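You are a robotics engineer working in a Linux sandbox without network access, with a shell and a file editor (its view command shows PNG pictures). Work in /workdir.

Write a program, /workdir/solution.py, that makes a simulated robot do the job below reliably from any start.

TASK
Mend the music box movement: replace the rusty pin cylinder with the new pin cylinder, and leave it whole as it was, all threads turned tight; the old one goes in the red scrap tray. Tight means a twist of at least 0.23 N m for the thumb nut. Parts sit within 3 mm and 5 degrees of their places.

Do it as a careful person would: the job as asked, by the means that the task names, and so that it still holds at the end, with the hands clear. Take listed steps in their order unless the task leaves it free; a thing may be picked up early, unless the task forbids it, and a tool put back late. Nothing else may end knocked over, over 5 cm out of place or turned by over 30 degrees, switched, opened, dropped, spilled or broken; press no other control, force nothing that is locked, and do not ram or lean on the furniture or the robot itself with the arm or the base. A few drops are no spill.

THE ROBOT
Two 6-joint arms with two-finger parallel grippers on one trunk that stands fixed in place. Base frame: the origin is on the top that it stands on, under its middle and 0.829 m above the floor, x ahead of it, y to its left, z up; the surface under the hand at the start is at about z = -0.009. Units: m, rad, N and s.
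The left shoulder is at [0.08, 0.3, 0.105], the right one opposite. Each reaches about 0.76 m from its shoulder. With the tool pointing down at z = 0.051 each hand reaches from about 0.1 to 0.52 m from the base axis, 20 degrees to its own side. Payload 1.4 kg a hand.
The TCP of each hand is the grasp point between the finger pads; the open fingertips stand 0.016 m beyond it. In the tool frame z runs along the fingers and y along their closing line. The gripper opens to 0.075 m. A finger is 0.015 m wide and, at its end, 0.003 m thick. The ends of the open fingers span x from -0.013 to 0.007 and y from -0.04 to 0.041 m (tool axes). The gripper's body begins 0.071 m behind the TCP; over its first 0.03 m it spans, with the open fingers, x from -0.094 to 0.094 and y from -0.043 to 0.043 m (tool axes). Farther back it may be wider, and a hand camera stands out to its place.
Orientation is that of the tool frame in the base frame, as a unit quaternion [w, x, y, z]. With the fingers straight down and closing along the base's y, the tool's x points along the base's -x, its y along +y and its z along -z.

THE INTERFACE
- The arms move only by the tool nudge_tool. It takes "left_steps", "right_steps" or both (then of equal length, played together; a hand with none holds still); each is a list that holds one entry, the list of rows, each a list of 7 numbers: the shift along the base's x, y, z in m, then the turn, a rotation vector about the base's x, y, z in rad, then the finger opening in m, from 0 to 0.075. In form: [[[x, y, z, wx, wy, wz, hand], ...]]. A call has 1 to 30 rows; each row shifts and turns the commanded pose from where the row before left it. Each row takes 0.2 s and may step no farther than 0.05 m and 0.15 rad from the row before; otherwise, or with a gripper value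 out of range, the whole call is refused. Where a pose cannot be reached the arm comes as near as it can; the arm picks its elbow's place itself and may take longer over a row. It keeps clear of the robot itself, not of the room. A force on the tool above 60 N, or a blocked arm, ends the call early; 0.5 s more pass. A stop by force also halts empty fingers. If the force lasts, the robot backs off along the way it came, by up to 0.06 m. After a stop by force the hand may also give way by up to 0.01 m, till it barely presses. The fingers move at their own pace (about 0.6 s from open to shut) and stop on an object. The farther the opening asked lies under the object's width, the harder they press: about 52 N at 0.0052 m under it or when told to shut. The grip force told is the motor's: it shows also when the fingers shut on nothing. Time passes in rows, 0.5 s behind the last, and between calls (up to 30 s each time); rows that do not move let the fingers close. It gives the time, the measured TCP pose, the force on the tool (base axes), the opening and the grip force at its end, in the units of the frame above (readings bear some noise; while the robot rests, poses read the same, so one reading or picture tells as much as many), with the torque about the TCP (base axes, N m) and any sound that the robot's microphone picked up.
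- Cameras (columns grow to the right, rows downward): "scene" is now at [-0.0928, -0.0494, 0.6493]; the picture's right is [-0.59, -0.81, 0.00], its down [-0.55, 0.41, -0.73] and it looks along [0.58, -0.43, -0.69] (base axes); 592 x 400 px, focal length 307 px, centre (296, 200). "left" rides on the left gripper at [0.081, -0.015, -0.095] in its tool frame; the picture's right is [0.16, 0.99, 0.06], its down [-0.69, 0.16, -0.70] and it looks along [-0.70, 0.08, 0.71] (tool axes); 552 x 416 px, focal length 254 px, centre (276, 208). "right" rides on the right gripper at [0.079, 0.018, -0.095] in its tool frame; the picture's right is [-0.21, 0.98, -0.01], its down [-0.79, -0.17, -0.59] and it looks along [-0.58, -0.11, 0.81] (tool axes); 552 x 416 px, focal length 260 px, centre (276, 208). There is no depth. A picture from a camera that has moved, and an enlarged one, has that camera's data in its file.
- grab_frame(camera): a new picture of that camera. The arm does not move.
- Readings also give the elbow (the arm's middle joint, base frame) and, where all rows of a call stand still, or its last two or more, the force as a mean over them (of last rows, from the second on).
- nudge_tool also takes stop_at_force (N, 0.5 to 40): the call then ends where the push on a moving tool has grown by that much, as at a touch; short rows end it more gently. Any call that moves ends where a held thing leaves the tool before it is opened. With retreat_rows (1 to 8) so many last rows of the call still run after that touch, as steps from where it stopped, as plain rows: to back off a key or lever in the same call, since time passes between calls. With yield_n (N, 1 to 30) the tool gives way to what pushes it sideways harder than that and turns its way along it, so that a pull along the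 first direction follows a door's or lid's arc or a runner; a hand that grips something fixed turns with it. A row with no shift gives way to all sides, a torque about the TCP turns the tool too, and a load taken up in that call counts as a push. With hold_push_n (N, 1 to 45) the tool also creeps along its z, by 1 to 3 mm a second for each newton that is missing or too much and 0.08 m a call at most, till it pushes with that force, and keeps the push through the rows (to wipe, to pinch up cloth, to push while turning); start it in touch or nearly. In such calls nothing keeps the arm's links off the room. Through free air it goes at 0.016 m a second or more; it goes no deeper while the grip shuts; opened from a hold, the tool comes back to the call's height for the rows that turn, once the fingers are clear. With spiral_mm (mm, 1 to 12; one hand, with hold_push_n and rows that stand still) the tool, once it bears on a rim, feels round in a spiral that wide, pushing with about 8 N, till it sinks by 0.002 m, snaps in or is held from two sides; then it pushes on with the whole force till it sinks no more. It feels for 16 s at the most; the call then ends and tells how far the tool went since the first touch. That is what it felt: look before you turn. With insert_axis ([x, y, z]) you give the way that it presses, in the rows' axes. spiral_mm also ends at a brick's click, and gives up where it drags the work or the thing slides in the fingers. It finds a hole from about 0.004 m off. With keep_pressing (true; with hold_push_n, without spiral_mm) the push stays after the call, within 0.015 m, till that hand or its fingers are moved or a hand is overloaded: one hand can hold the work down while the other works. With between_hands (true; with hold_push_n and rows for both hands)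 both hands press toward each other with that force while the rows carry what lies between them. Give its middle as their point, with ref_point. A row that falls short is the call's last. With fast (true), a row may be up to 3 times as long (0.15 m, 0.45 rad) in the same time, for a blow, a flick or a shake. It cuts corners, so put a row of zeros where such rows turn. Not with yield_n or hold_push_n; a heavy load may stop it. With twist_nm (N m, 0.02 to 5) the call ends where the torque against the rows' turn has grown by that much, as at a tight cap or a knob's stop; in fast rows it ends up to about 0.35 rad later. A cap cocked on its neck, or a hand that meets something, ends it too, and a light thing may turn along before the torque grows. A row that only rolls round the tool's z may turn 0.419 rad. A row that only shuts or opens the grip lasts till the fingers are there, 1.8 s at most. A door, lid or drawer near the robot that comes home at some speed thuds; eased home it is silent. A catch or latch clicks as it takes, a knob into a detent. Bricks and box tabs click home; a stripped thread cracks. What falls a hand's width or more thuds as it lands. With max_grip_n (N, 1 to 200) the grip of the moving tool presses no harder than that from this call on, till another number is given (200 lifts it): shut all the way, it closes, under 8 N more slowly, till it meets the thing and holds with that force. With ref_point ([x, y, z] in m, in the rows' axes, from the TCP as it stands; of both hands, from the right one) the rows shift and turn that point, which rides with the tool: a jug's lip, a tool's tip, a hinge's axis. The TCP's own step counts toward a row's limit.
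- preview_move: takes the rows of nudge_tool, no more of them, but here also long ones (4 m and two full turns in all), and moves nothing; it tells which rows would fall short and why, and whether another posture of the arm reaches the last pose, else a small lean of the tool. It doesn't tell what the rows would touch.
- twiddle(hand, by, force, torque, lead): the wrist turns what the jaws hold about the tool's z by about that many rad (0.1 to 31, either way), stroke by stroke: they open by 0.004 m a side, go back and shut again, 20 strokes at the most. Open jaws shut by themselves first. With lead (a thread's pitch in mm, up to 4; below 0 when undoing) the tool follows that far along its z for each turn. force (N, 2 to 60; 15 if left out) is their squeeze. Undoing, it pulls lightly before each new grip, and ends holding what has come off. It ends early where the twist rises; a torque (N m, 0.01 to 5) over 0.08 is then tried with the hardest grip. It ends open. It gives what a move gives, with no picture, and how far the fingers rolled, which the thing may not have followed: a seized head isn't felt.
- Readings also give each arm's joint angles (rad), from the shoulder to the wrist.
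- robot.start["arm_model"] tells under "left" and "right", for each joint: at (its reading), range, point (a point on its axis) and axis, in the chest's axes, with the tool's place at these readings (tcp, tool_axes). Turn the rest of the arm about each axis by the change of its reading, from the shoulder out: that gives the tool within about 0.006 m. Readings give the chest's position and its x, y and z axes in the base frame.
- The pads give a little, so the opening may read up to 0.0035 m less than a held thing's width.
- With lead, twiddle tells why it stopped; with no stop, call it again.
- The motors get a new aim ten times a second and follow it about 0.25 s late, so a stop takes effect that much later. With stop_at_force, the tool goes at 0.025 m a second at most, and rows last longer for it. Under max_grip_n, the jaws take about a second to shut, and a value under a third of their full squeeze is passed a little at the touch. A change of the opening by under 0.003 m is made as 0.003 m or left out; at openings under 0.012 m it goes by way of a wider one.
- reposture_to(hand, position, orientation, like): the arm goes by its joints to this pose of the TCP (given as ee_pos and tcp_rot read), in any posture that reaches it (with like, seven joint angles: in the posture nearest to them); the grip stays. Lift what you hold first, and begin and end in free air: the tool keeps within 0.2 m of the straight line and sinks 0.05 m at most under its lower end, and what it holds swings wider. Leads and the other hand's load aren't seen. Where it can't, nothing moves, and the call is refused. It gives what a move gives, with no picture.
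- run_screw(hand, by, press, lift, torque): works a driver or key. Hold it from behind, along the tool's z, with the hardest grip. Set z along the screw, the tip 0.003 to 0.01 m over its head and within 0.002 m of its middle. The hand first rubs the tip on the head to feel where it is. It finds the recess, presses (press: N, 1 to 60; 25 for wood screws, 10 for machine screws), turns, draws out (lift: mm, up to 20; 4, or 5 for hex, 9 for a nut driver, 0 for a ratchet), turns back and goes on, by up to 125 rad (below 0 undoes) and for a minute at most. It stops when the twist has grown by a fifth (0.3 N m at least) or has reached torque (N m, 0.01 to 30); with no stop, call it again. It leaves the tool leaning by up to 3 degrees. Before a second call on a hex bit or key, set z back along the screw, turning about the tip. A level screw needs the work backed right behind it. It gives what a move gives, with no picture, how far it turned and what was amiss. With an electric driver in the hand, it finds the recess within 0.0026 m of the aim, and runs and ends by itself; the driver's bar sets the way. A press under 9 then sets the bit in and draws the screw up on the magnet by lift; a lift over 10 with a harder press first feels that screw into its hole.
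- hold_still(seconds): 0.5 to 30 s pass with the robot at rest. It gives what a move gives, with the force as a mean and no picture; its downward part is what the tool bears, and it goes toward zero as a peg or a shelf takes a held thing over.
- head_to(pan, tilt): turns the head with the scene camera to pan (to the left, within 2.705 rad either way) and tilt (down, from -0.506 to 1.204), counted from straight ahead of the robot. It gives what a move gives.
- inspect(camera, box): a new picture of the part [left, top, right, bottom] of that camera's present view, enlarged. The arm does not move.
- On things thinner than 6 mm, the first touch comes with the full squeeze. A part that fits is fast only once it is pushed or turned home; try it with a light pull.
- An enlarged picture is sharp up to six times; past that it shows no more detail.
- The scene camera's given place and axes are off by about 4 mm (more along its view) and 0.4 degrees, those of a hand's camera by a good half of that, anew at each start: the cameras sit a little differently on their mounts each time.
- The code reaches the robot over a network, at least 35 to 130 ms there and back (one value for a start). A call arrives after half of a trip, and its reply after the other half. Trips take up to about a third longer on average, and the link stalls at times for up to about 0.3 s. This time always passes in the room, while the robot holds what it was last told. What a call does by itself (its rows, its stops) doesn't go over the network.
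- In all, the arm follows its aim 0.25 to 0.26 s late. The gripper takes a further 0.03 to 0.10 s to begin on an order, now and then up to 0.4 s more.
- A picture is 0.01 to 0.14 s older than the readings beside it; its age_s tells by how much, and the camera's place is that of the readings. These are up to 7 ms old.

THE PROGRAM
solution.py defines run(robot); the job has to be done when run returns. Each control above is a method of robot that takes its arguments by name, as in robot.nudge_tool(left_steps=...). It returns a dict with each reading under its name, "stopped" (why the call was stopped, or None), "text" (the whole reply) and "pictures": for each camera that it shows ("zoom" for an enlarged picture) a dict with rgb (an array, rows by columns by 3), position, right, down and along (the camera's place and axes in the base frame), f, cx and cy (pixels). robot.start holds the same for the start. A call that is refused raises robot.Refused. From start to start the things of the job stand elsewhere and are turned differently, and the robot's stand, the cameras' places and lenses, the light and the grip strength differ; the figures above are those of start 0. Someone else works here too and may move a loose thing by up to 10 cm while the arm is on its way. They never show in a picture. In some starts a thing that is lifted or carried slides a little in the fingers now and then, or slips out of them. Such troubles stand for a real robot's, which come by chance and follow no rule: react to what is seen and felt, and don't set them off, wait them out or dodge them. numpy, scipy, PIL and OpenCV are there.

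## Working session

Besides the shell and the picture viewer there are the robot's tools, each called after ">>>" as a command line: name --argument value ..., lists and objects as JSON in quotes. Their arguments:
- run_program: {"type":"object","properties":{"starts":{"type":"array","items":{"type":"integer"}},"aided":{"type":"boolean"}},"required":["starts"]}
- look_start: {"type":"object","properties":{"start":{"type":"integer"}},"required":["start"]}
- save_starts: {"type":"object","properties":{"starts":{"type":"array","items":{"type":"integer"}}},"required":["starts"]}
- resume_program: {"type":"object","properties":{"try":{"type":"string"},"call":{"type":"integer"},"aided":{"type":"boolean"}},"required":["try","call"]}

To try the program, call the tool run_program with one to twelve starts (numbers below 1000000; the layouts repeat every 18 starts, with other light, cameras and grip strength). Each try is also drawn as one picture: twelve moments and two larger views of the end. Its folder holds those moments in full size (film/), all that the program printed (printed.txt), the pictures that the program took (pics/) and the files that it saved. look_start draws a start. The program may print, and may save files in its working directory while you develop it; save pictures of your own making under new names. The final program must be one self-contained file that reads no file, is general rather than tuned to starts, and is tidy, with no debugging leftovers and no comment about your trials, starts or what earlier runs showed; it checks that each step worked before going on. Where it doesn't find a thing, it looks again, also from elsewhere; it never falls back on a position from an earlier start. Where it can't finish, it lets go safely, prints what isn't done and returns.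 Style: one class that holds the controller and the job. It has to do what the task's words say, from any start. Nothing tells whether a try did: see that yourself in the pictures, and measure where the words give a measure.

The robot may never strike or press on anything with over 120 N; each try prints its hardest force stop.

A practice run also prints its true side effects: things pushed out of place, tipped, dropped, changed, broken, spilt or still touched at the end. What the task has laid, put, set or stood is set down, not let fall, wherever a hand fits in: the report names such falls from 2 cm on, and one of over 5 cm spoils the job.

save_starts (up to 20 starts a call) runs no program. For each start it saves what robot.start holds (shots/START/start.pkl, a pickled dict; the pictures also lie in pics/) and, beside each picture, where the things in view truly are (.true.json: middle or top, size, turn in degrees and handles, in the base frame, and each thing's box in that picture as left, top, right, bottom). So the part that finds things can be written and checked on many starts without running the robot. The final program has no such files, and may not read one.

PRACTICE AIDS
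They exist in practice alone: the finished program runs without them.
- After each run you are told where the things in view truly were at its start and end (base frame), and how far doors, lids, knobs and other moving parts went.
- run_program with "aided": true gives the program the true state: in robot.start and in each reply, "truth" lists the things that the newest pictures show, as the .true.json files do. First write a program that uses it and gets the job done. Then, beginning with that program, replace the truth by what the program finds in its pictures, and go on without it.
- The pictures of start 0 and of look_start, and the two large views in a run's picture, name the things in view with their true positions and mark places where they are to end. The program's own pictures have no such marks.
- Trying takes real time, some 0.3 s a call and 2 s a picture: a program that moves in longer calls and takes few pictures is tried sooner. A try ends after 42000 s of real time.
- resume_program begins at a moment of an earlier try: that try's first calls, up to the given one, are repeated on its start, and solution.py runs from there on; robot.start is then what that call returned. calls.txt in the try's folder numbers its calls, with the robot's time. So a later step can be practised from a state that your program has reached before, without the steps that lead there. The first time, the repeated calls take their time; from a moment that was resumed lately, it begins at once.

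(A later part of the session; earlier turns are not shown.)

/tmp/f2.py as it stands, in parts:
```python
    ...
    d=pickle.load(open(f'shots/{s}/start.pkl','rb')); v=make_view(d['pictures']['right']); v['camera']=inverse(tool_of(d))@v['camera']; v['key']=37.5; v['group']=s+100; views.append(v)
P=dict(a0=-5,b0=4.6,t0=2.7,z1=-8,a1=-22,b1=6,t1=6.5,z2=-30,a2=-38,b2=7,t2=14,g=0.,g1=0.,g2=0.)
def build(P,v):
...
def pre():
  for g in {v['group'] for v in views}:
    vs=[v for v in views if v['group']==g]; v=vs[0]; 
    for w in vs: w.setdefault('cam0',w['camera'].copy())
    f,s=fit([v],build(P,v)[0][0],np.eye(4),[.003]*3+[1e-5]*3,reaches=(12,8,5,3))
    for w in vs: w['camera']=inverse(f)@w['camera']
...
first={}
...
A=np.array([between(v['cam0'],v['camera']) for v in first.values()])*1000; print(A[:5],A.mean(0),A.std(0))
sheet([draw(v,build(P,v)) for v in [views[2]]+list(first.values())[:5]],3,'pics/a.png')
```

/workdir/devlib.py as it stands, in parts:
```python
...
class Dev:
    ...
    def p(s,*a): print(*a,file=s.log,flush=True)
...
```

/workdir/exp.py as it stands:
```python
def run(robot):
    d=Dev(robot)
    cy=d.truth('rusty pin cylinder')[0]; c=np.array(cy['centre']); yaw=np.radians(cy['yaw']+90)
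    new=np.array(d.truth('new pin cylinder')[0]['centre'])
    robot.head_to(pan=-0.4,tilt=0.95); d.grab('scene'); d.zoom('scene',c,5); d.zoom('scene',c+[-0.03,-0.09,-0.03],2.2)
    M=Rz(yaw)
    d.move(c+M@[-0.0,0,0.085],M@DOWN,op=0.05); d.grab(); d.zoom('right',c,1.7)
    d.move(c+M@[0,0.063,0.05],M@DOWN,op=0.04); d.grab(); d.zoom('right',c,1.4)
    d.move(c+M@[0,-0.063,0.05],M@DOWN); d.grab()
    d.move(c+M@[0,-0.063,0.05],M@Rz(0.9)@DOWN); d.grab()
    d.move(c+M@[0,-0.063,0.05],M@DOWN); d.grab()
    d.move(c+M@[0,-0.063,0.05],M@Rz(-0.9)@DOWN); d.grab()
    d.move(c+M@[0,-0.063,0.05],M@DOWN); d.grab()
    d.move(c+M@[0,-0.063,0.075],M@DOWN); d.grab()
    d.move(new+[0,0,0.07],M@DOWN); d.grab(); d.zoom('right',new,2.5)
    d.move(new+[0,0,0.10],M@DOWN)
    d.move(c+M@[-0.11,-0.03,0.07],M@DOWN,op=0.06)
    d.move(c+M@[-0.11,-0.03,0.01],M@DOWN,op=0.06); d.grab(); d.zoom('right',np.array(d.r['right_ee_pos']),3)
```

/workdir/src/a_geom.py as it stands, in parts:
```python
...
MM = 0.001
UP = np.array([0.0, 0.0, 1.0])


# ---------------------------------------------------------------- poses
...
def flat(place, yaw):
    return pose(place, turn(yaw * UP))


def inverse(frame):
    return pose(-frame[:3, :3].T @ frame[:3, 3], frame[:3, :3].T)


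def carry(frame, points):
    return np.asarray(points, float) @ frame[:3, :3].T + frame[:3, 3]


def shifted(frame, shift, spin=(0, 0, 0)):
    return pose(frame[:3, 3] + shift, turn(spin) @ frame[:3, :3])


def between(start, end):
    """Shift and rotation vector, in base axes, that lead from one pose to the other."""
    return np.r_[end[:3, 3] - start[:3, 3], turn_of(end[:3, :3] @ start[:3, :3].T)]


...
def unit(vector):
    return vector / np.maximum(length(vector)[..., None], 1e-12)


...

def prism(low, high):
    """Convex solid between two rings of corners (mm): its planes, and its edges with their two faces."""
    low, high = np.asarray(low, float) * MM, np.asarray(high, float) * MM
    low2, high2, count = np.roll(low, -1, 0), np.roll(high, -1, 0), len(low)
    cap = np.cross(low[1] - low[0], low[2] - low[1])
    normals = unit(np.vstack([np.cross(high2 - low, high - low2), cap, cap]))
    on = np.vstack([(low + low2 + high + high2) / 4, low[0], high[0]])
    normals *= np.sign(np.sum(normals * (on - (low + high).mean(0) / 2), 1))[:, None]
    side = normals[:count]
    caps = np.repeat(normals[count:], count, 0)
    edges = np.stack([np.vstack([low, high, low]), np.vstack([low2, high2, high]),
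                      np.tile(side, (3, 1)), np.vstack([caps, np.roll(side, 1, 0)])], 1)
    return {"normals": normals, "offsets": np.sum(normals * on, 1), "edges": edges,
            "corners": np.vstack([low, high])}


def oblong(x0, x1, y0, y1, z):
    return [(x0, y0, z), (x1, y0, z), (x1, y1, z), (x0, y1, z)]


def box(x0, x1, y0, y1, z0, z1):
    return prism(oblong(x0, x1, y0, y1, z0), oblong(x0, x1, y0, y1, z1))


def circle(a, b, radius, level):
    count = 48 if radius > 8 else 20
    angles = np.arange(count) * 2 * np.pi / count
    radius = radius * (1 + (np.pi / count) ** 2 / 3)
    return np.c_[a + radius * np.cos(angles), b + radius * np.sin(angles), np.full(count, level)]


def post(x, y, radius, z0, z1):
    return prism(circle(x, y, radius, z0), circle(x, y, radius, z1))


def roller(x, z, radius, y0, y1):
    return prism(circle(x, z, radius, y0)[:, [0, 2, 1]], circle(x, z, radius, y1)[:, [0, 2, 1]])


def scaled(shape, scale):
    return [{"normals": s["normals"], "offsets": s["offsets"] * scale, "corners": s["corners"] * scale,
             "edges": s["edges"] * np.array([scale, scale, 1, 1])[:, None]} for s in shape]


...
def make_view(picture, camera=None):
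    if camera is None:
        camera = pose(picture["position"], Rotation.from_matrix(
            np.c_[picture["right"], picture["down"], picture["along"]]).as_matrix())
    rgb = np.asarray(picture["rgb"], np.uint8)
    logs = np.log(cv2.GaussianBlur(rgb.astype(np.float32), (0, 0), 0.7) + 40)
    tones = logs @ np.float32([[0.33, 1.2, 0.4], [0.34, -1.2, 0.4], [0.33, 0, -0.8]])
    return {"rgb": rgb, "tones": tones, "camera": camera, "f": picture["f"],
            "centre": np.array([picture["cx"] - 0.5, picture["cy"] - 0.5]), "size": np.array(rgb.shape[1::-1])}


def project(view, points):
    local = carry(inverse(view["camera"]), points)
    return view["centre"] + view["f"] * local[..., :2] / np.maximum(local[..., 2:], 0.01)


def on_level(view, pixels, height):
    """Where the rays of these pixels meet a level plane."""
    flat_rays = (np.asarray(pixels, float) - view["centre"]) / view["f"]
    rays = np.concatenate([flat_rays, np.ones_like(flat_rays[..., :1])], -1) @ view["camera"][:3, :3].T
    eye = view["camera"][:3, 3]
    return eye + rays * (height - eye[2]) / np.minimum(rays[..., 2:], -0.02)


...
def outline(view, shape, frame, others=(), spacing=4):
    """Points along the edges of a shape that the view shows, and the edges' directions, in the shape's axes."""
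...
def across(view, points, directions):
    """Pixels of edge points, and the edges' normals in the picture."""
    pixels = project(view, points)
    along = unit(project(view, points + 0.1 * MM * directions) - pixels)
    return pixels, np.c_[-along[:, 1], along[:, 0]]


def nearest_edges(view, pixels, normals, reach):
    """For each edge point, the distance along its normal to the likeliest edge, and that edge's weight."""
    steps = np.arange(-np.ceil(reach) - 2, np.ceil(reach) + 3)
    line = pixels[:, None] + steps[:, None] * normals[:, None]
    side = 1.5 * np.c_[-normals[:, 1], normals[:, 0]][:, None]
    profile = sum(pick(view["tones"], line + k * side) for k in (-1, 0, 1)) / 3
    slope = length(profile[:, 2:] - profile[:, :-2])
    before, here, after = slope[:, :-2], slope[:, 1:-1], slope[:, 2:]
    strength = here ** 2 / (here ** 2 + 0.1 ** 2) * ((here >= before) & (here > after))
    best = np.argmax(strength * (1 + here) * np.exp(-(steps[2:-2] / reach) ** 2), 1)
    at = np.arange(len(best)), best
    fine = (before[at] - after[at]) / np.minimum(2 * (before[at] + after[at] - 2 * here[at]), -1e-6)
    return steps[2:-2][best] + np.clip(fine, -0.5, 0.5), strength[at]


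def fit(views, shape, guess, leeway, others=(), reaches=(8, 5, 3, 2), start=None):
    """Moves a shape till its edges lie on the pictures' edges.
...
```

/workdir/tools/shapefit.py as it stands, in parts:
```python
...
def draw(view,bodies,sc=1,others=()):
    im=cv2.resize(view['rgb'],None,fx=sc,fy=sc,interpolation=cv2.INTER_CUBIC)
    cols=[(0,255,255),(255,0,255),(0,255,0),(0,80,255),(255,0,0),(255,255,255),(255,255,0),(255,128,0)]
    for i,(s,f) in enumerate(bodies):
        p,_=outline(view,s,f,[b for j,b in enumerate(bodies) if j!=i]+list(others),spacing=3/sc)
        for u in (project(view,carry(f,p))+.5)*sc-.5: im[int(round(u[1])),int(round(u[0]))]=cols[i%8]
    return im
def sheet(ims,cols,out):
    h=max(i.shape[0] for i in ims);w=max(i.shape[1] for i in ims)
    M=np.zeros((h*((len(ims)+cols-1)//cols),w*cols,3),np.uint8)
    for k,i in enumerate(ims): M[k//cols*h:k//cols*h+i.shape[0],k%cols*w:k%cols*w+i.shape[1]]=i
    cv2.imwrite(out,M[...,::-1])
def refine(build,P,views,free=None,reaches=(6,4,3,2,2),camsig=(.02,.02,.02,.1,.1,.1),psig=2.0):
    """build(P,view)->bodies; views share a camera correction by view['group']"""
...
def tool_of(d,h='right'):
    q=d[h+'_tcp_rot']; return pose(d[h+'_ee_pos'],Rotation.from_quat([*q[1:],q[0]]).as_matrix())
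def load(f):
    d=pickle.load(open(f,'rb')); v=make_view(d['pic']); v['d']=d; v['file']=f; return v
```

View /workdir/pics/a.png

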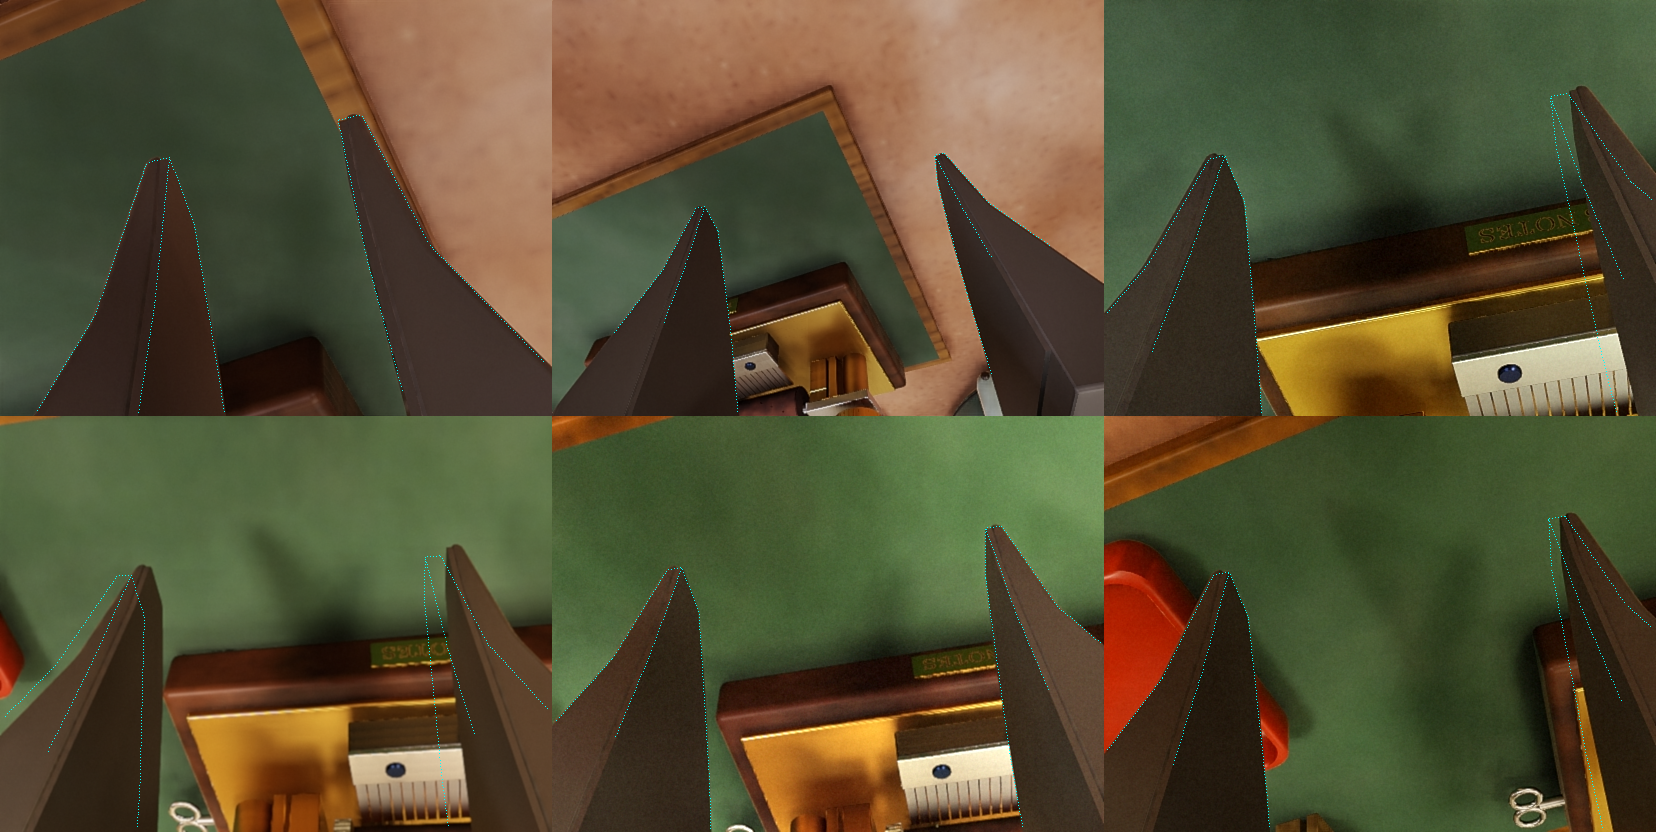

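```bash
cd /workdir; cat >> src/a_geom.py <<'E'


def edge_maps(view):
    """For eight directions, how clearly an edge runs across each (half-size picture)."""
    if "maps" not in view:
        tones = view["tones"]
        gx, gy = cv2.Sobel(tones, -1, 1, 0) / 4, cv2.Sobel(tones, -1, 0, 1) / 4
        xx, xy, yy = (cv2.pyrDown(np.sum(a * b, 2)) for a, b in ((gx, gx), (gx, gy), (gy, gy)))
        view["maps"] = []
        for angle in np.arange(8) * np.pi / 8:
            c, s = np.float32([np.cos(2 * angle), np.sin(2 * angle)])
            clear = np.maximum((xx - yy) * c + 2 * xy * s, 0) / (xx + yy + 1e-9)
            strength = clear ** 3 * (xx + yy) / (xx + yy + 0.08 ** 2)
            view["maps"].append(cv2.GaussianBlur(strength, (0, 0), 0.7))
    return view["maps"]


def best_shifts(view, pixels, normals, radius, count):
    """The shifts in the picture that lay most of the edge points on edges: (score, shift) pairs."""
    r = max(1, int(radius / 2))
    maps = [cv2.copyMakeBorder(m, r, r, r, r, cv2.BORDER_CONSTANT, value=0.1) for m in edge_maps(view)]
    bins = np.round(np.arctan2(normals[:, 1], normals[:, 0]) * 8 / np.pi).astype(int) % 8
    votes = np.zeros((2 * r + 1, 2 * r + 1), np.float32)
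    for (u, v), k in zip(np.round(pixels / 2).astype(int), bins):
        votes += maps[k][v:v + 2 * r + 1, u:u + 2 * r + 1]
    found = []
    for _ in range(count):
        _, score, _, at = cv2.minMaxLoc(votes)
        found.append((score / len(pixels), 2.0 * (np.array(at) - r)))
        cv2.circle(votes, at, 3, 0, -1)
    return found


def search(view, shape, guesses, radius, others=(), count=3, level=True):
    """The best starting poses within radius (m) of the guesses, shifted on the level or across the view."""
    found = []
    for guess in guesses:
        points, directions = outline(view, shape, guess, others, 5)
        if len(points) < 8:
            continue
        world = carry(guess, points)
        middle = world.mean(0)
        per_pixel = carry(inverse(view["camera"]), middle)[2] / view["f"]
        pixels, normals = across(view, world, directions @ guess[:3, :3].T)
        for score, shift in best_shifts(view, pixels, normals, min(radius / per_pixel, 400), count):
            if level:
                move = on_level(view, project(view, middle) + shift, middle[2]) - middle
            else:
                move = view["camera"][:3, :2] @ shift * per_pixel
            found.append((score, shifted(guess, move)))
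    return [frame for _, frame in sorted(found, key=lambda pair: -pair[0])[:count]]
E
python3 - <<'E'
s=open('/tmp/f2.py').read()
s=s.replace("f,s=fit([v],build(P,v)[0][0],np.eye(4),[.003]*3+[1e-5]*3,reaches=(12,8,5,3))","sh=build(P,v)[0][0]; f,s=max((fit([v],sh,np.eye(4),[.003]*3+[1e-5]*3,start=st) for st in search(v,sh,[np.eye(4)],.008,level=False)),key=lambda x:x[1])")
s=s.replace("P=dict(a0=-5,b0=4.6,t0=2.7,z1=-8,a1=-22,b1=6,t1=6.5,z2=-30,a2=-38,b2=7,t2=14,g=0.,g1=0.,g2=0.)","P=dict(a0=-6.69, b0=4.65, t0=2.98, z1=-10.79, a1=-29.82, b1=5.27, t1=7.30, z2=-30,a2=-45.44, b2=5.60, t2=14.91, g=-0.02, g1=0.62, g2=1.83)")
s=s.replace("sheet([draw(v,build(P,v)) for v in [views[2]]+list(first.values())[:5]],3,'pics/a.png')","print([round(fit([v],build(P,v)[0][0],np.eye(4),[1e-5]*6,reaches=(2,))[1],2) for v in first.values()])")
open('/tmp/f2.py','w').write(s)
E
python3 /tmp/f2.py
cat > /tmp/f3.py <<'E'
import sys; sys.path.insert(0,'/workdir/tools')
from shapefit import *
cams=pickle.load(open('/tmp/cams.pkl','rb'))
W=flat([0.360,-0.110,0.002],np.radians(8.2))
views=[]
for g,ks in {10:[10,11,12],14:[14,15,16],18:[18,19],21:[21],23:[23,24]}.items():
    for k in ks:
        v=load(glob.glob('runs/004_start4/s%03d*'%k)[0]); v['camera']=inverse(W)@make_view(cams[g])['camera']; v['group']=g; views.append(v)
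v=load(glob.glob('runs/004_start4/s007*')[0]); v['camera']=inverse(W)@v['camera']; v['group']=0; views.append(v)
P=dict(bx0=-54,bx1=46,by=80.5,bz0=0,bz=19,px0=-47.6,px1=39.5,py=74.1,pz0=20,pz=22.2,
 cx0=-41.6,cx1=-30,cx2=-12,cy0=-27.2,cy1=31.2,cz0=32.5,cz=34.5,sx=-35.4,sy0=-15.4,sy1=18.8,sr=2.5,
 pr=7,kz0=47.2,kz=51.6,kx=10.2,ky0=39.5,ky1=72.4,kx1=28,ky2=50.3,kx0=17,nx=22.6,nr=4.5,nz=66.3,
 ur=11.9,uzR=64,uzL=65,uh=9.5,hr=3,fy0=40,fy1=49,fx=8,wy0=51,wy1=55,wx=8,
 az=43,r=11,y0=-30,y1=34,gr=13,gy0=-35,ar=3)
def build(P,v):
    g=type('P',(),P)
    mv=[box(g.bx0,g.bx1,-g.by,g.by,g.bz0,g.bz),box(g.px0,g.px1,-g.py,g.py,g.pz0,g.pz),box(g.cx0,g.cx1,g.cy0,g.cy1,g.pz,g.cz0),box(g.cx0,g.cx2,g.cy0,g.cy1,g.cz0,g.cz),
        post(g.sx,g.sy0,g.sr,g.cz,g.cz+.5),post(g.sx,g.sy1,g.sr,g.cz,g.cz+.5)]
    kp=[box(g.kx0,g.kx1,-g.ky0,g.ky0,g.kz0,g.kz),post(g.nx,0,g.nr,g.kz,g.nz)]
    nu=[]
    for s,z in((-1,g.uzR),(1,g.uzL)):
        mv+=[post(0,63*s,g.pr,g.pz,g.kz0),box(-g.fx,g.fx,s*g.fy0,s*g.fy1,g.pz,g.kz0),box(-g.wx,g.wx,s*g.wy0,s*g.wy1,g.pz,g.kz0)]
        kp+=[box(-g.kx,g.kx,s*g.ky0,s*g.ky1,g.kz0,g.kz),box(g.kx,g.kx1,s*g.ky0,s*g.ky2,g.kz0,g.kz)]
        nu+=[post(0,63*s,g.ur,z-g.uh,z),post(0,63*s,g.hr,z-1,z+.01)]
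    cy=[roller(0,g.az,g.r,g.y0,g.y1),roller(0,g.az,g.gr,g.gy0,g.y0),roller(0,g.az,g.ar,-50,50)]
    return [(x,np.eye(4)) for x in(mv,kp,nu,cy)]
sh=sum([b[0] for b in build(P,v)],[])
f,s=max((fit([v],sh,np.eye(4),[.005]*3+[.01]*3,start=st) for st in search(v,sh,[np.eye(4)],.015)),key=lambda x:x[1]); v['camera']=inverse(f)@v['camera']; print(f,s)
refine(build,P,views,free=[k for k in P if k!='pz'],reaches=(8,6,4,3,2,2))
sheet([draw(v,build(P,v),1.4) for v in [views[i] for i in (0,1,6,-1)]],2,'pics/a.png')
pickle.dump((P,[(v['file'],v['camera'],v['group']) for v in views]),open('/tmp/f3.pkl','wb'))
E
time python3 /tmp/f3.py
```

```text
reach 8 support 0.695 med 0.35
reach 6 support 0.704 med 0.31
reach 4 support 0.711 med 0.29
a0=-6.66?, b0=4.79?, t0=2.99, a1=-29.60?, b1=5.44?, t1=7.30, a2=-45.59?, b2=5.73?, t2=14.94
reach 4 support 0.712 med 0.28
reach 3 support 0.712 med 0.27
reach 2 support 0.709 med 0.25
reach 2 support 0.708 med 0.25
a0=-6.63?, b0=4.73?, t0=3.01, z1=-11.19?, a1=-30.19?, b1=5.36?, t1=7.46, a2=-46.40?, b2=5.37?, t2=15.29, g=0.02, g1=0.74, g2=2.02
[[-2.84  1.31  2.7  -2.04 -1.6  -0.7 ]
 [-1.04 -2.7   1.04 -0.03 -0.64  1.64]
 [-0.08 -2.89  1.08  1.98  0.3   2.63]
 [-0.15 -1.38 -1.49 -3.26  0.73 -1.75]
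 [ 0.16 -2.57  0.19  2.41 -0.71  0.76]] [ 0.05 -0.76  0.73 -0.02  0.23  0.28] [2.19 1.33 1.69 1.23 0.74 1.06]
[0.77, 0.63, 0.69, 0.71, 0.71, 0.75, 0.76, 0.68, 0.74, 0.8, 0.78, 0.72, 0.71, 0.77, 0.77, 0.72, 0.74]
[[ 1.    0.   -0.    0.  ]
 [-0.    1.   -0.01  0.  ]
 [ 0.    0.01  1.   -0.01]
 [ 0.    0.    0.    1.  ]] 0.6538823696759628
reach 8 support 0.625 med 0.58
reach 6 support 0.672 med 0.52
reach 4 support 0.696 med 0.45
reach 3 support 0.708 med 0.40
reach 2 support 0.709 med 0.35
reach 2 support 0.709 med 0.33
bx0=-54.98, bx1=46.38, by=80.79, bz0=3.56, bz=18.50, px0=-47.53, px1=39.99, py=74.45, pz0=22.15, cx0=-42.04, cx1=-29.17, cx2=-9.83, cy0=-27.14, cy1=31.17, cz0=33.44, cz=35.05, sx=-35.14, sy0=-15.38, sy1=19.05, sr=2.61, pr=6.63, kz0=47.71, kz=51.84, kx=10.50, ky0=39.23, ky1=72.44, kx1=28.57, ky2=50.46, kx0=17.12, nx=22.90, nr=5.42, nz=66.76, ur=11.94, uzR=64.59, uzL=66.00, uh=9.55, hr=3.04, fy0=40.42, fy1=49.55, fx=8.41, wy0=51.26, wy1=55.28, wx=8.46, az=43.63, r=11.36, y0=-30.37, y1=33.31, gr=13.63, gy0=-35.55, ar=2.74
real	0m3.655s
user	0m4.704s
sys	0m0.073s
```

View /workdir/pics/a.png

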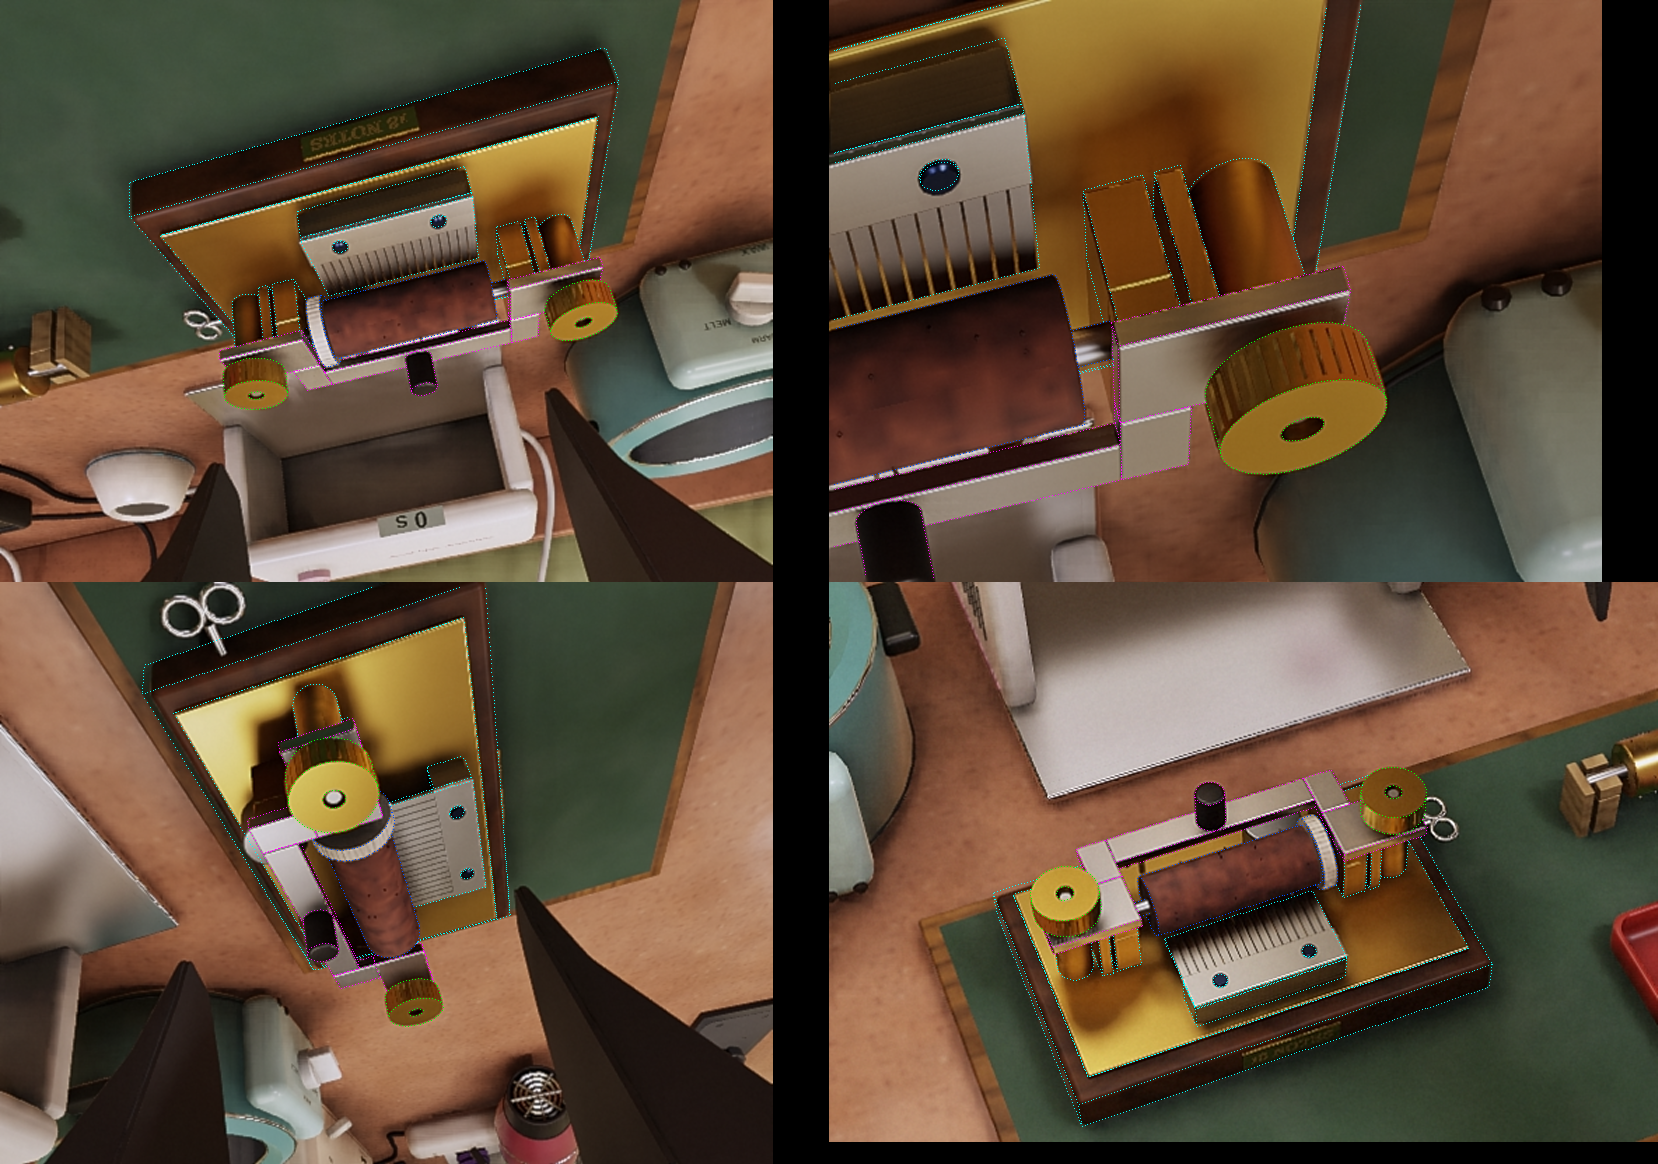

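```bash
cd /workdir; python3 - <<'E'
s=open('src/a_geom.py').read()
a=s.index('def prism('); b=s.index('def oblong(')
s=s[:a]+'''def prism(*rings):
    """Convex solid through rings of corners (mm): its planes, and its edges with their two faces' normals."""
    rings = np.asarray(rings, float) * MM
    nexts, count = np.roll(rings, -1, 1), rings.shape[1]
    cap = np.tile(np.cross(rings[0], nexts[0]).sum(0), (1, count, 1))
    normals = unit(np.vstack([cap, np.cross(nexts[1:] - rings[:-1], rings[1:] - nexts[:-1]), cap]))
    on = np.vstack([rings[:1], (rings[1:] + nexts[1:] + rings[:-1] + nexts[:-1]) / 4, rings[-1:]])
    normals *= np.sign(np.sum(normals * (on - rings.mean((0, 1))), 2))[..., None]
    around = np.stack([rings, nexts, normals[:-1], normals[1:]], 2)
    upward = np.stack([rings[:-1], rings[1:], normals[1:-1], np.roll(normals[1:-1], 1, 1)], 2)
    faces = slice(count - 1, 1 - count)
    return {"normals": normals.reshape(-1, 3)[faces], "offsets": np.sum(normals * on, 2).ravel()[faces],
            "edges": np.vstack([around, upward]).reshape(-1, 4, 3), "corners": rings.reshape(-1, 3)}


'''+s[b:]
s=s.replace('''def circle(''','''def rounded_box(x0, x1, y0, y1, z0, z1, radius):
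    quarter = np.linspace(0, np.pi / 2, 4)
    angles = np.concatenate([quarter + k * np.pi / 2 for k in (2, 3, 0, 1)])
    rings = []
    for z, lifts in ((z0 + radius, quarter - np.pi / 2), (z1 - radius, quarter)):
        middles = np.repeat(oblong(x0 + radius, x1 - radius, y0 + radius, y1 - radius, z), 4, 0)
        for lift in 0.9 * lifts:
            rings.append(middles + radius * np.c_[np.cos(lift) * np.cos(angles), np.cos(lift) * np.sin(angles),
                                                  np.full(16, np.sin(lift))])
    return prism(*rings)


def circle(''')
open('src/a_geom.py','w').write(s)
s=open('/tmp/f3.py').read()
s=s.replace("box(g.bx0,g.bx1,-g.by,g.by,g.bz0,g.bz)","rounded_box(g.bx0,g.bx1,-g.by,g.by,g.bz0,g.bz,g.br)").replace("P=dict(bx0=-54,bx1=46,by=80.5,bz0=0,bz=19,","P=dict(br=3.,bx0=-55,bx1=45,by=81,bz0=1,bz=20,")
open('/tmp/f3.py','w').write(s)
E
python3 /tmp/f3.py | tail -2
cat > /tmp/f4.py <<'E'
import sys; sys.path.insert(0,'/workdir/tools')
from shapefit import *
import json,time
src=open('/tmp/f3.py').read(); exec(src[src.index('def build'):src.index('sh=sum')])
P,_=pickle.load(open('/tmp/f3.pkl','rb'))
B=build(P,None); full=B[0][0]+B[1][0]+B[3][0]
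def fingers(op):
    o=op*500; out=[]
    for s in(-1,1):
        r=[oblong(-6.6,4.7,s*o,s*(o+3),16),oblong(-30.2,5.4,s*(o+.75),s*(o+7.45),-11.2),oblong(-46.4,5.4,s*(o+2),s*(o+15.3),-30),oblong(-50,6,s*(o+2),s*(o+28),-60)]
        out+=[prism(a,b) for a,b in zip(r,r[1:])]
    return out
ims=[]
for s in (0,7,11,16):
    fs=sorted(glob.glob(f'runs/007_start{s}/s*.pkl')); T={t['name']:t for f in fs for t in load(f)['d']['truth']}
    k=T['repair board']['size'][0]/0.381; c=np.array(T['rusty pin cylinder']['centre'])
    n=sorted([t['centre'] for t in load(fs[0])['d']['truth'] if t['name']=='thumb nut'],key=lambda p:p[1]); d=np.subtract(n[1],n[0])
    W=flat(c-[0,0,0.0436*k],np.arctan2(-d[0],d[1])); sh=scaled(full,k); print('start',s,k)
    for f in fs:
        v=load(f); tool=tool_of(v['d']); oth=[(fingers(v['d']['right_opening']),tool)] if 'right' in f else []
        t0=time.time()
        st=search(v,sh,[shifted(W,0,[0,0,a]) for a in(-.06,0,.06)],.025,oth,level=False)
        if not st: continue
        F,su=max((fit([v],sh,W,[.02]*3+[.1]*3,oth,start=x) for x in st),key=lambda x:x[1])
        C=W@inverse(F)
        e=between(tool,C@tool) if 'right' in f else between(v['camera'],C@v['camera'])
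        print(f.split('/')[-1].ljust(16),'%.2f'%su,e[:3]*1000,np.degrees(e[3:]),np.delete(v['d']['right_joint angles'],2),'%.1fs'%(time.time()-t0))
E
python3 /tmp/f4.py
```

```text
reach 2 support 0.719 med 0.33
br=3.35?, bx0=-55.37, bx1=44.68, by=81.03, bz0=1.66?, bz=20.43?, px0=-47.58, px1=39.93, py=74.40, pz0=22.17, cx0=-42.08, cx1=-29.21, cx2=-9.96, cy0=-27.07, cy1=31.26, cz0=33.39, cz=35.01, sx=-35.17, sy0=-15.33, sy1=19.08, sr=2.61, pr=6.64, kz0=47.55, kz=51.68, kx=10.49, ky0=39.21, ky1=72.47, kx1=28.59, ky2=50.47, kx0=17.13, nx=22.94, nr=5.42, nz=66.64, ur=11.95, uzR=64.42, uzL=65.87, uh=9.52, hr=3.04, fy0=40.42, fy1=49.54, fx=8.40, wy0=51.25, wy1=55.27, wx=8.48, az=43.50, r=11.36, y0=-30.33, y1=33.34, gr=13.63, gy0=-35.52, ar=2.74
start 0 1.0183727034120735
s001_scene.pkl   0.79 [13.63  6.94 10.66] [ 0.07  1.81 -0.07] [0.01 0.45 1.29 1.43 1.56 0.01] 0.1s
s002_sceneZ.pkl  0.78 [-2.41  7.68  2.46] [ 0.13  0.38 -0.16] [0.01 0.45 1.29 1.43 1.56 0.01] 0.1s
s003_sceneZ.pkl  0.79 [0.81 5.68 4.93] [ 0.26  0.71 -0.07] [0.01 0.45 1.29 1.43 1.56 0.01] 0.1s
s004_right.pkl   0.76 [ 1.07 -0.98 -0.48] [ 1.51  0.67 -0.26] [0.42 0.21 1.59 1.35 1.57 0.29] 0.1s
s005_rightZ.pkl  0.78 [-0.7  -0.86  0.05] [ 1.47 -0.32 -0.37] [0.42 0.21 1.59 1.35 1.57 0.29] 0.2s
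s006_right.pkl   0.75 [-0.39 -0.31 -0.76] [ 1.03  0.02 -0.49] [0.6  0.29 1.61 1.24 1.56 0.46] 0.1s
s007_rightZ.pkl  0.77 [-0.74 -0.46 -0.43] [ 1.22 -0.09 -0.46] [0.6  0.29 1.61 1.24 1.56 0.46] 0.2s
s008_right.pkl   0.78 [-0.04 -0.21  0.26] [ 1.5  -0.37 -0.3 ] [0.24 0.17 1.78 1.21 1.57 0.1 ] 0.1s
s009_right.pkl   0.73 [ 2.08  0.1  -0.53] [ 1.52  0.01 -0.69] [ 0.35  0.13  1.82  1.2   1.57 -0.67] 0.1s
s010_right.pkl   0.76 [-0.09 -0.33  0.35] [ 1.5  -0.48 -0.16] [0.24 0.15 1.79 1.2  1.57 0.09] 0.1s
s011_right.pkl   0.80 [-2.05  0.21  1.27] [ 1.46 -0.63 -0.14] [0.13 0.1  1.85 1.19 1.57 0.88] 0.1s
s012_right.pkl   0.77 [ 0.19 -1.6   0.27] [ 1.49 -0.47 -0.57] [0.23 0.15 1.8  1.2  1.57 0.1 ] 0.1s
s013_right.pkl   0.77 [ 0.77 -1.66 -0.04] [ 1.5  -0.35 -0.61] [0.23 0.15 1.71 1.29 1.57 0.1 ] 0.1s
s014_right.pkl   0.77 [ 0.83 -2.33 -0.53] [ 1.66 -1.59 -0.21] [-0.23  0.18  1.76  1.21  1.58 -0.37] 0.1s
s016_right.pkl   0.74 [-1.24  0.73  2.23] [ 0.98  0.65 -0.56] [ 0.44 -0.21  2.29  1.05  1.57  0.3 ] 0.1s
s017_rightZ.pkl  0.80 [-0.79  2.25  0.45] [ 0.58  0.08 -1.29] [ 0.44 -0.21  2.29  1.05  1.57  0.3 ] 0.1s
start 7 1.0
s001_scene.pkl   0.71 [ 19.6  -14.1   14.32] [0.09 2.15 0.65] [0.01 0.45 1.28 1.43 1.56 0.01] 0.1s
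s002_sceneZ.pkl  0.74 [ 4.68 -6.87  5.8 ] [-0.2   0.8   0.18] [0.01 0.45 1.28 1.43 1.56 0.01] 0.1s
s003_sceneZ.pkl  0.74 [16.29 -8.72 13.93] [-0.1   1.91  0.28] [0.01 0.45 1.28 1.43 1.56 0.01] 0.1s
s004_right.pkl   0.69 [ 0.24 -4.72 -0.96] [-0.8   0.75 -2.13] [0.29 0.25 1.52 1.39 1.57 0.33] 0.1s
s005_rightZ.pkl  0.71 [-0.36 -4.4  -0.46] [-0.9   0.53 -2.29] [0.29 0.25 1.52 1.39 1.57 0.33] 0.1s
s006_right.pkl   0.65 [ 1.05 -5.09 -1.24] [-0.79  1.47 -2.23] [0.46 0.32 1.53 1.28 1.56 0.5 ] 0.1s
s007_rightZ.pkl  0.68 [-0.18 -4.7  -0.57] [-0.97  0.63 -2.39] [0.46 0.32 1.53 1.28 1.56 0.5 ] 0.1s
s008_right.pkl   0.69 [-0.31 -1.99 -0.07] [-0.99  1.18 -2.21] [0.12 0.19 1.72 1.24 1.57 0.15] 0.1s
s009_right.pkl   0.67 [ 1.39 -3.97 -0.22] [-0.75  0.72 -2.71] [ 0.22  0.15  1.76  1.23  1.57 -0.63] 0.1s
s010_right.pkl   0.69 [ 0.18 -2.18  0.01] [-1.02  1.25 -2.17] [0.12 0.17 1.74 1.23 1.57 0.14] 0.1s
s011_right.pkl   0.69 [-1.28 -1.76 -1.31] [-0.54  0.85 -1.89] [0.01 0.11 1.81 1.23 1.57 0.94] 0.1s
s012_right.pkl   0.69 [ 0.07 -3.77 -0.09] [-0.96  1.28 -2.57] [0.11 0.17 1.74 1.23 1.57 0.16] 0.1s
s013_right.pkl   0.71 [ 0.67 -3.45 -0.68] [-0.82  1.08 -2.53] [0.11 0.17 1.65 1.32 1.57 0.15] 0.1s
s014_right.pkl   0.69 [ 0.46 -1.7   0.38] [-0.64  0.8  -1.91] [-0.3   0.23  1.67  1.25  1.58 -0.27] 0.1s
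s016_right.pkl   0.67 [-0.39 -5.8   3.01] [-0.78  1.85 -2.22] [ 0.33 -0.17  2.23  1.08  1.57  0.36] 0.1s
s017_rightZ.pkl  0.73 [-0.55 -4.41  1.09] [-1.12  0.95 -2.69] [ 0.33 -0.17  2.23  1.08  1.57  0.36] 0.1s
start 11 0.9711286089238845
s001_scene.pkl   0.77 [ 21.23 -26.02  24.01] [1.8  2.13 0.61] [0.01 0.45 1.29 1.43 1.57 0.01] 0.1s
s002_sceneZ.pkl  0.77 [ 0.51 -1.82  9.35] [ 0.21  0.21 -0.29] [0.01 0.45 1.29 1.43 1.57 0.01] 0.1s
s003_sceneZ.pkl  0.79 [ 0.06 -2.15  8.81] [ 0.22  0.17 -0.27] [0.01 0.45 1.29 1.43 1.57 0.01] 0.1s
s004_right.pkl   0.71 [-0.15 -1.66  2.2 ] [ 1.49  1.71 -1.99] [0.52 0.55 1.09 1.49 1.57 0.6 ] 0.1s
s005_rightZ.pkl  0.73 [-0.72 -1.63  2.66] [ 1.53  1.43 -2.1 ] [0.52 0.55 1.09 1.49 1.57 0.6 ] 0.1s
s006_right.pkl   0.67 [ 0.1  -2.49  1.57] [ 1.04  1.95 -2.09] [0.64 0.73 0.94 1.48 1.57 0.72] 0.1s
s007_rightZ.pkl  0.74 [-0.52 -2.57  2.28] [ 1.23  1.53 -2.12] [0.64 0.73 0.94 1.48 1.57 0.72] 0.1s
s008_right.pkl   0.69 [-1.65  0.6   2.7 ] [ 1.55  1.58 -2.01] [0.39 0.43 1.44 1.28 1.57 0.48] 0.1s
s009_right.pkl   0.73 [-0.91 -1.77  0.96] [ 1.07  1.7  -2.31] [ 0.48  0.43  1.42  1.29  1.57 -0.32] 0.1s
s010_right.pkl   0.70 [-1.39  0.33  2.87] [ 1.5   1.71 -1.95] [0.39 0.43 1.44 1.29 1.57 0.47] 0.1s
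s011_right.pkl   0.75 [-2.56  1.13  4.39] [ 1.64  0.05 -1.9 ] [0.33 0.31 1.6  1.24 1.57 1.29] 0.1s
s012_right.pkl   0.67 [-0.75 -1.5   3.2 ] [ 1.59  1.38 -2.3 ] [0.38 0.4  1.46 1.28 1.57 0.48] 0.1s
s013_right.pkl   0.69 [-0.7  -0.82  2.77] [ 1.65  1.29 -2.32] [0.38 0.4  1.37 1.37 1.57 0.48] 0.1s
s014_right.pkl   0.67 [-0.67  1.05  2.93] [ 2.    0.74 -1.81] [0.06 0.39 1.5  1.24 1.58 0.15] 0.1s
s016_right.pkl   0.72 [-1.62 -0.79  5.7 ] [ 1.06  2.84 -2.49] [0.65 0.15 1.93 1.05 1.57 0.74] 0.1s
s017_rightZ.pkl  0.78 [-1.66 -0.42  4.04] [ 0.87  2.16 -2.56] [0.65 0.15 1.93 1.05 1.57 0.74] 0.1s
start 16 0.979002624671916
s001_scene.pkl   0.74 [30.71  0.27 19.06] [0.08 2.44 0.45] [0.01 0.44 1.29 1.43 1.56 0.01] 0.1s
s002_sceneZ.pkl  0.78 [5.21 0.25 3.61] [0.25 0.2  0.23] [0.01 0.44 1.29 1.43 1.56 0.01] 0.1s
s003_sceneZ.pkl  0.79 [ 7.08 -3.54  4.51] [0.47 0.35 0.42] [0.01 0.44 1.29 1.43 1.56 0.01] 0.1s
s004_right.pkl   0.76 [-1.38  1.05  0.87] [ 1.86 -1.39 -2.35] [0.53 0.63 0.98 1.52 1.56 0.48] 0.1s
s005_rightZ.pkl  0.76 [-2.05  0.79  0.85] [ 1.96 -1.74 -2.36] [0.53 0.63 0.98 1.52 1.56 0.48] 0.2s
s006_right.pkl   0.74 [-2.18  1.21  0.26] [ 1.87 -1.23 -2.32] [0.65 0.78 0.87 1.5  1.55 0.6 ] 0.1s
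s007_rightZ.pkl  0.75 [-2.49  1.16  0.33] [ 1.92 -1.45 -2.32] [0.65 0.78 0.87 1.5  1.55 0.6 ] 0.2s
s008_right.pkl   0.75 [-1.62  0.77  1.19] [ 1.65 -1.59 -1.96] [0.4  0.52 1.31 1.32 1.56 0.35] 0.1s
s009_right.pkl   0.68 [-0.35 -0.06 -1.01] [ 2.32 -1.84 -2.45] [ 0.48  0.52  1.31  1.32  1.56 -0.46] 0.1s
s010_right.pkl   0.75 [-1.36  0.73  1.25] [ 1.66 -1.56 -1.86] [0.39 0.52 1.3  1.32 1.56 0.33] 0.1s
s011_right.pkl   0.61 [-0.68  2.04 -0.47] [ 1.16 -2.18 -2.11] [0.33 0.41 1.48 1.26 1.57 1.17] 0.1s
s012_right.pkl   0.73 [-0.43 -1.14  1.3 ] [ 1.81 -1.59 -2.23] [0.39 0.5  1.33 1.31 1.57 0.35] 0.1s
s013_right.pkl   0.72 [ 0.21 -0.79  1.87] [ 1.59 -1.42 -2.25] [0.39 0.5  1.22 1.41 1.57 0.35] 0.1s
s016_right.pkl   0.73 [-1.97  0.68  1.71] [ 2.08 -0.84 -2.2 ] [0.6  0.19 1.89 1.04 1.56 0.55] 0.1s
s017_rightZ.pkl  0.78 [1.38 1.4  0.49] [ 1.79  0.42 -2.27] [0.6  0.19 1.89 1.04 1.56 0.55] 0.1s
```

```bash
cd /workdir; python3 - <<'E'
s=open('src/a_geom.py').read()
s=s.replace('''    logs = np.log(cv2.GaussianBlur(rgb.astype(np.float32), (0, 0), 0.7) + 40)
    tones = logs @ np.float32([[0.33, 1.2, 0.4], [0.34, -1.2, 0.4], [0.33, 0, -0.8]])
''','''    tones = cv2.GaussianBlur(rgb.astype(np.float32), (0, 0), 0.7) @ TONES
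''')
s=s.replace('UP = np.array([0.0, 0.0, 1.0])\n','UP = np.array([0.0, 0.0, 1.0])\nTONES = np.float32([[0.33, 1.2, 0.4], [0.34, -1.2, 0.4], [0.33, 0, -0.8]])  # rgb to grey, red-green, yellow-blue\n')
s=s.replace('''    strength = here ** 2 / (here ** 2 + 0.1 ** 2) * ((here >= before) & (here > after))
    best = np.argmax(strength * (1 + here) *''','''    contrast = here / (profile[:, 2:-2, 0] + 40)
    strength = contrast ** 2 / (contrast ** 2 + 0.1 ** 2) * ((here >= before) & (here > after))
    best = np.argmax(strength * (1 + contrast) *''')
s=s.replace('''        gx, gy = cv2.Sobel(tones, -1, 1, 0) / 4, cv2.Sobel(tones, -1, 0, 1) / 4
''','''        gx, gy = (cv2.Sobel(tones, -1, k, 1 - k) / (4 * (tones[..., :1] + 40)) for k in (1, 0))
''')
open('src/a_geom.py','w').write(s)
E
python3 /tmp/f2.py | sed -n 9p; python3 /tmp/f3.py | tail -2;  python3 /tmp/f4.py | grep 'start\|s00[1-7]\|s01[67]' | cut -c1-70 | head -20
```

```text
a0=-6.78?, b0=4.81?, t0=3.02, z1=-11.19?, a1=-30.33?, b1=5.39?, t1=7.48, a2=-46.62?, b2=5.42?, t2=15.27, g=-0.01, g1=0.72, g2=1.99
reach 2 support 0.728 med 0.30
br=3.36?, bx0=-55.35, bx1=44.88, by=81.22, bz0=1.37?, bz=19.90?, px0=-47.49, px1=39.90, py=73.88, pz0=22.16, cx0=-41.98, cx1=-29.23, cx2=-9.80, cy0=-27.06, cy1=31.17, cz0=33.21, cz=34.83, sx=-35.26, sy0=-15.33, sy1=19.01, sr=2.77, pr=6.60, kz0=47.35, kz=51.58, kx=10.45, ky0=39.28, ky1=72.43, kx1=28.49, ky2=50.40, kx0=17.16, nx=22.85, nr=5.48, nz=66.58, ur=11.94, uzR=64.28, uzL=65.70, uh=9.54, hr=3.10, fy0=40.41, fy1=49.44, fx=8.41, wy0=51.25, wy1=55.15, wx=8.52, az=43.36, r=11.39, y0=-30.44, y1=33.31, gr=13.51, gy0=-35.49, ar=2.79
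start 0 1.0183727034120735
s001_scene.pkl   0.79 [ 3.61 11.71  2.88] [-0.31  0.83 -0.18] [0.01 0.
s002_sceneZ.pkl  0.79 [-2.26  5.85  1.94] [ 0.25  0.38 -0.1 ] [0.01 0.
s003_sceneZ.pkl  0.79 [-2.8   4.4   1.21] [ 0.35  0.3  -0.07] [0.01 0.
s004_right.pkl   0.78 [-0.49 -1.01 -0.44] [ 1.53 -0.27 -0.29] [0.42 0.
s005_rightZ.pkl  0.78 [-0.7  -1.03 -0.25] [ 1.55 -0.34 -0.34] [0.42 0.
s006_right.pkl   0.75 [-0.31 -0.65 -1.05] [ 1.16  0.06 -0.45] [0.6  0.
s007_rightZ.pkl  0.77 [-0.52 -0.71 -0.81] [ 1.28  0.03 -0.42] [0.6  0.
s016_right.pkl   0.73 [-1.14  0.62  1.25] [ 1.11  0.24 -0.5 ] [ 0.44 -
s017_rightZ.pkl  0.79 [3.32 4.18 0.48] [-0.88  2.48 -2.49] [ 0.44 -0.2
start 7 1.0
s001_scene.pkl   0.70 [16.55 -2.75 10.66] [-0.63  1.8   0.12] [0.01 0.
s002_sceneZ.pkl  0.73 [ 4.09 -8.18  4.32] [-0.13  0.7   0.22] [0.01 0.
s003_sceneZ.pkl  0.72 [ 9.6  -9.51  8.98] [-0.04  1.26  0.28] [0.01 0.
s004_right.pkl   0.70 [-0.64 -4.88 -0.94] [-0.69  0.27 -2.1 ] [0.29 0.
s005_rightZ.pkl  0.73 [-0.55 -4.66 -0.72] [-0.8   0.42 -2.26] [0.29 0.
s006_right.pkl   0.66 [ 0.72 -4.99 -1.74] [-1.    1.17 -2.29] [0.46 0.
s007_rightZ.pkl  0.67 [-0.04 -4.91 -1.35] [-0.99  0.68 -2.37] [0.46 0.
s016_right.pkl   0.68 [-0.41 -5.27  2.04] [-0.91  1.45 -2.42] [ 0.33 -
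s017_rightZ.pkl  0.69 [-0.83 -4.57  1.34] [-0.95  1.02 -2.51] [ 0.33 -
```

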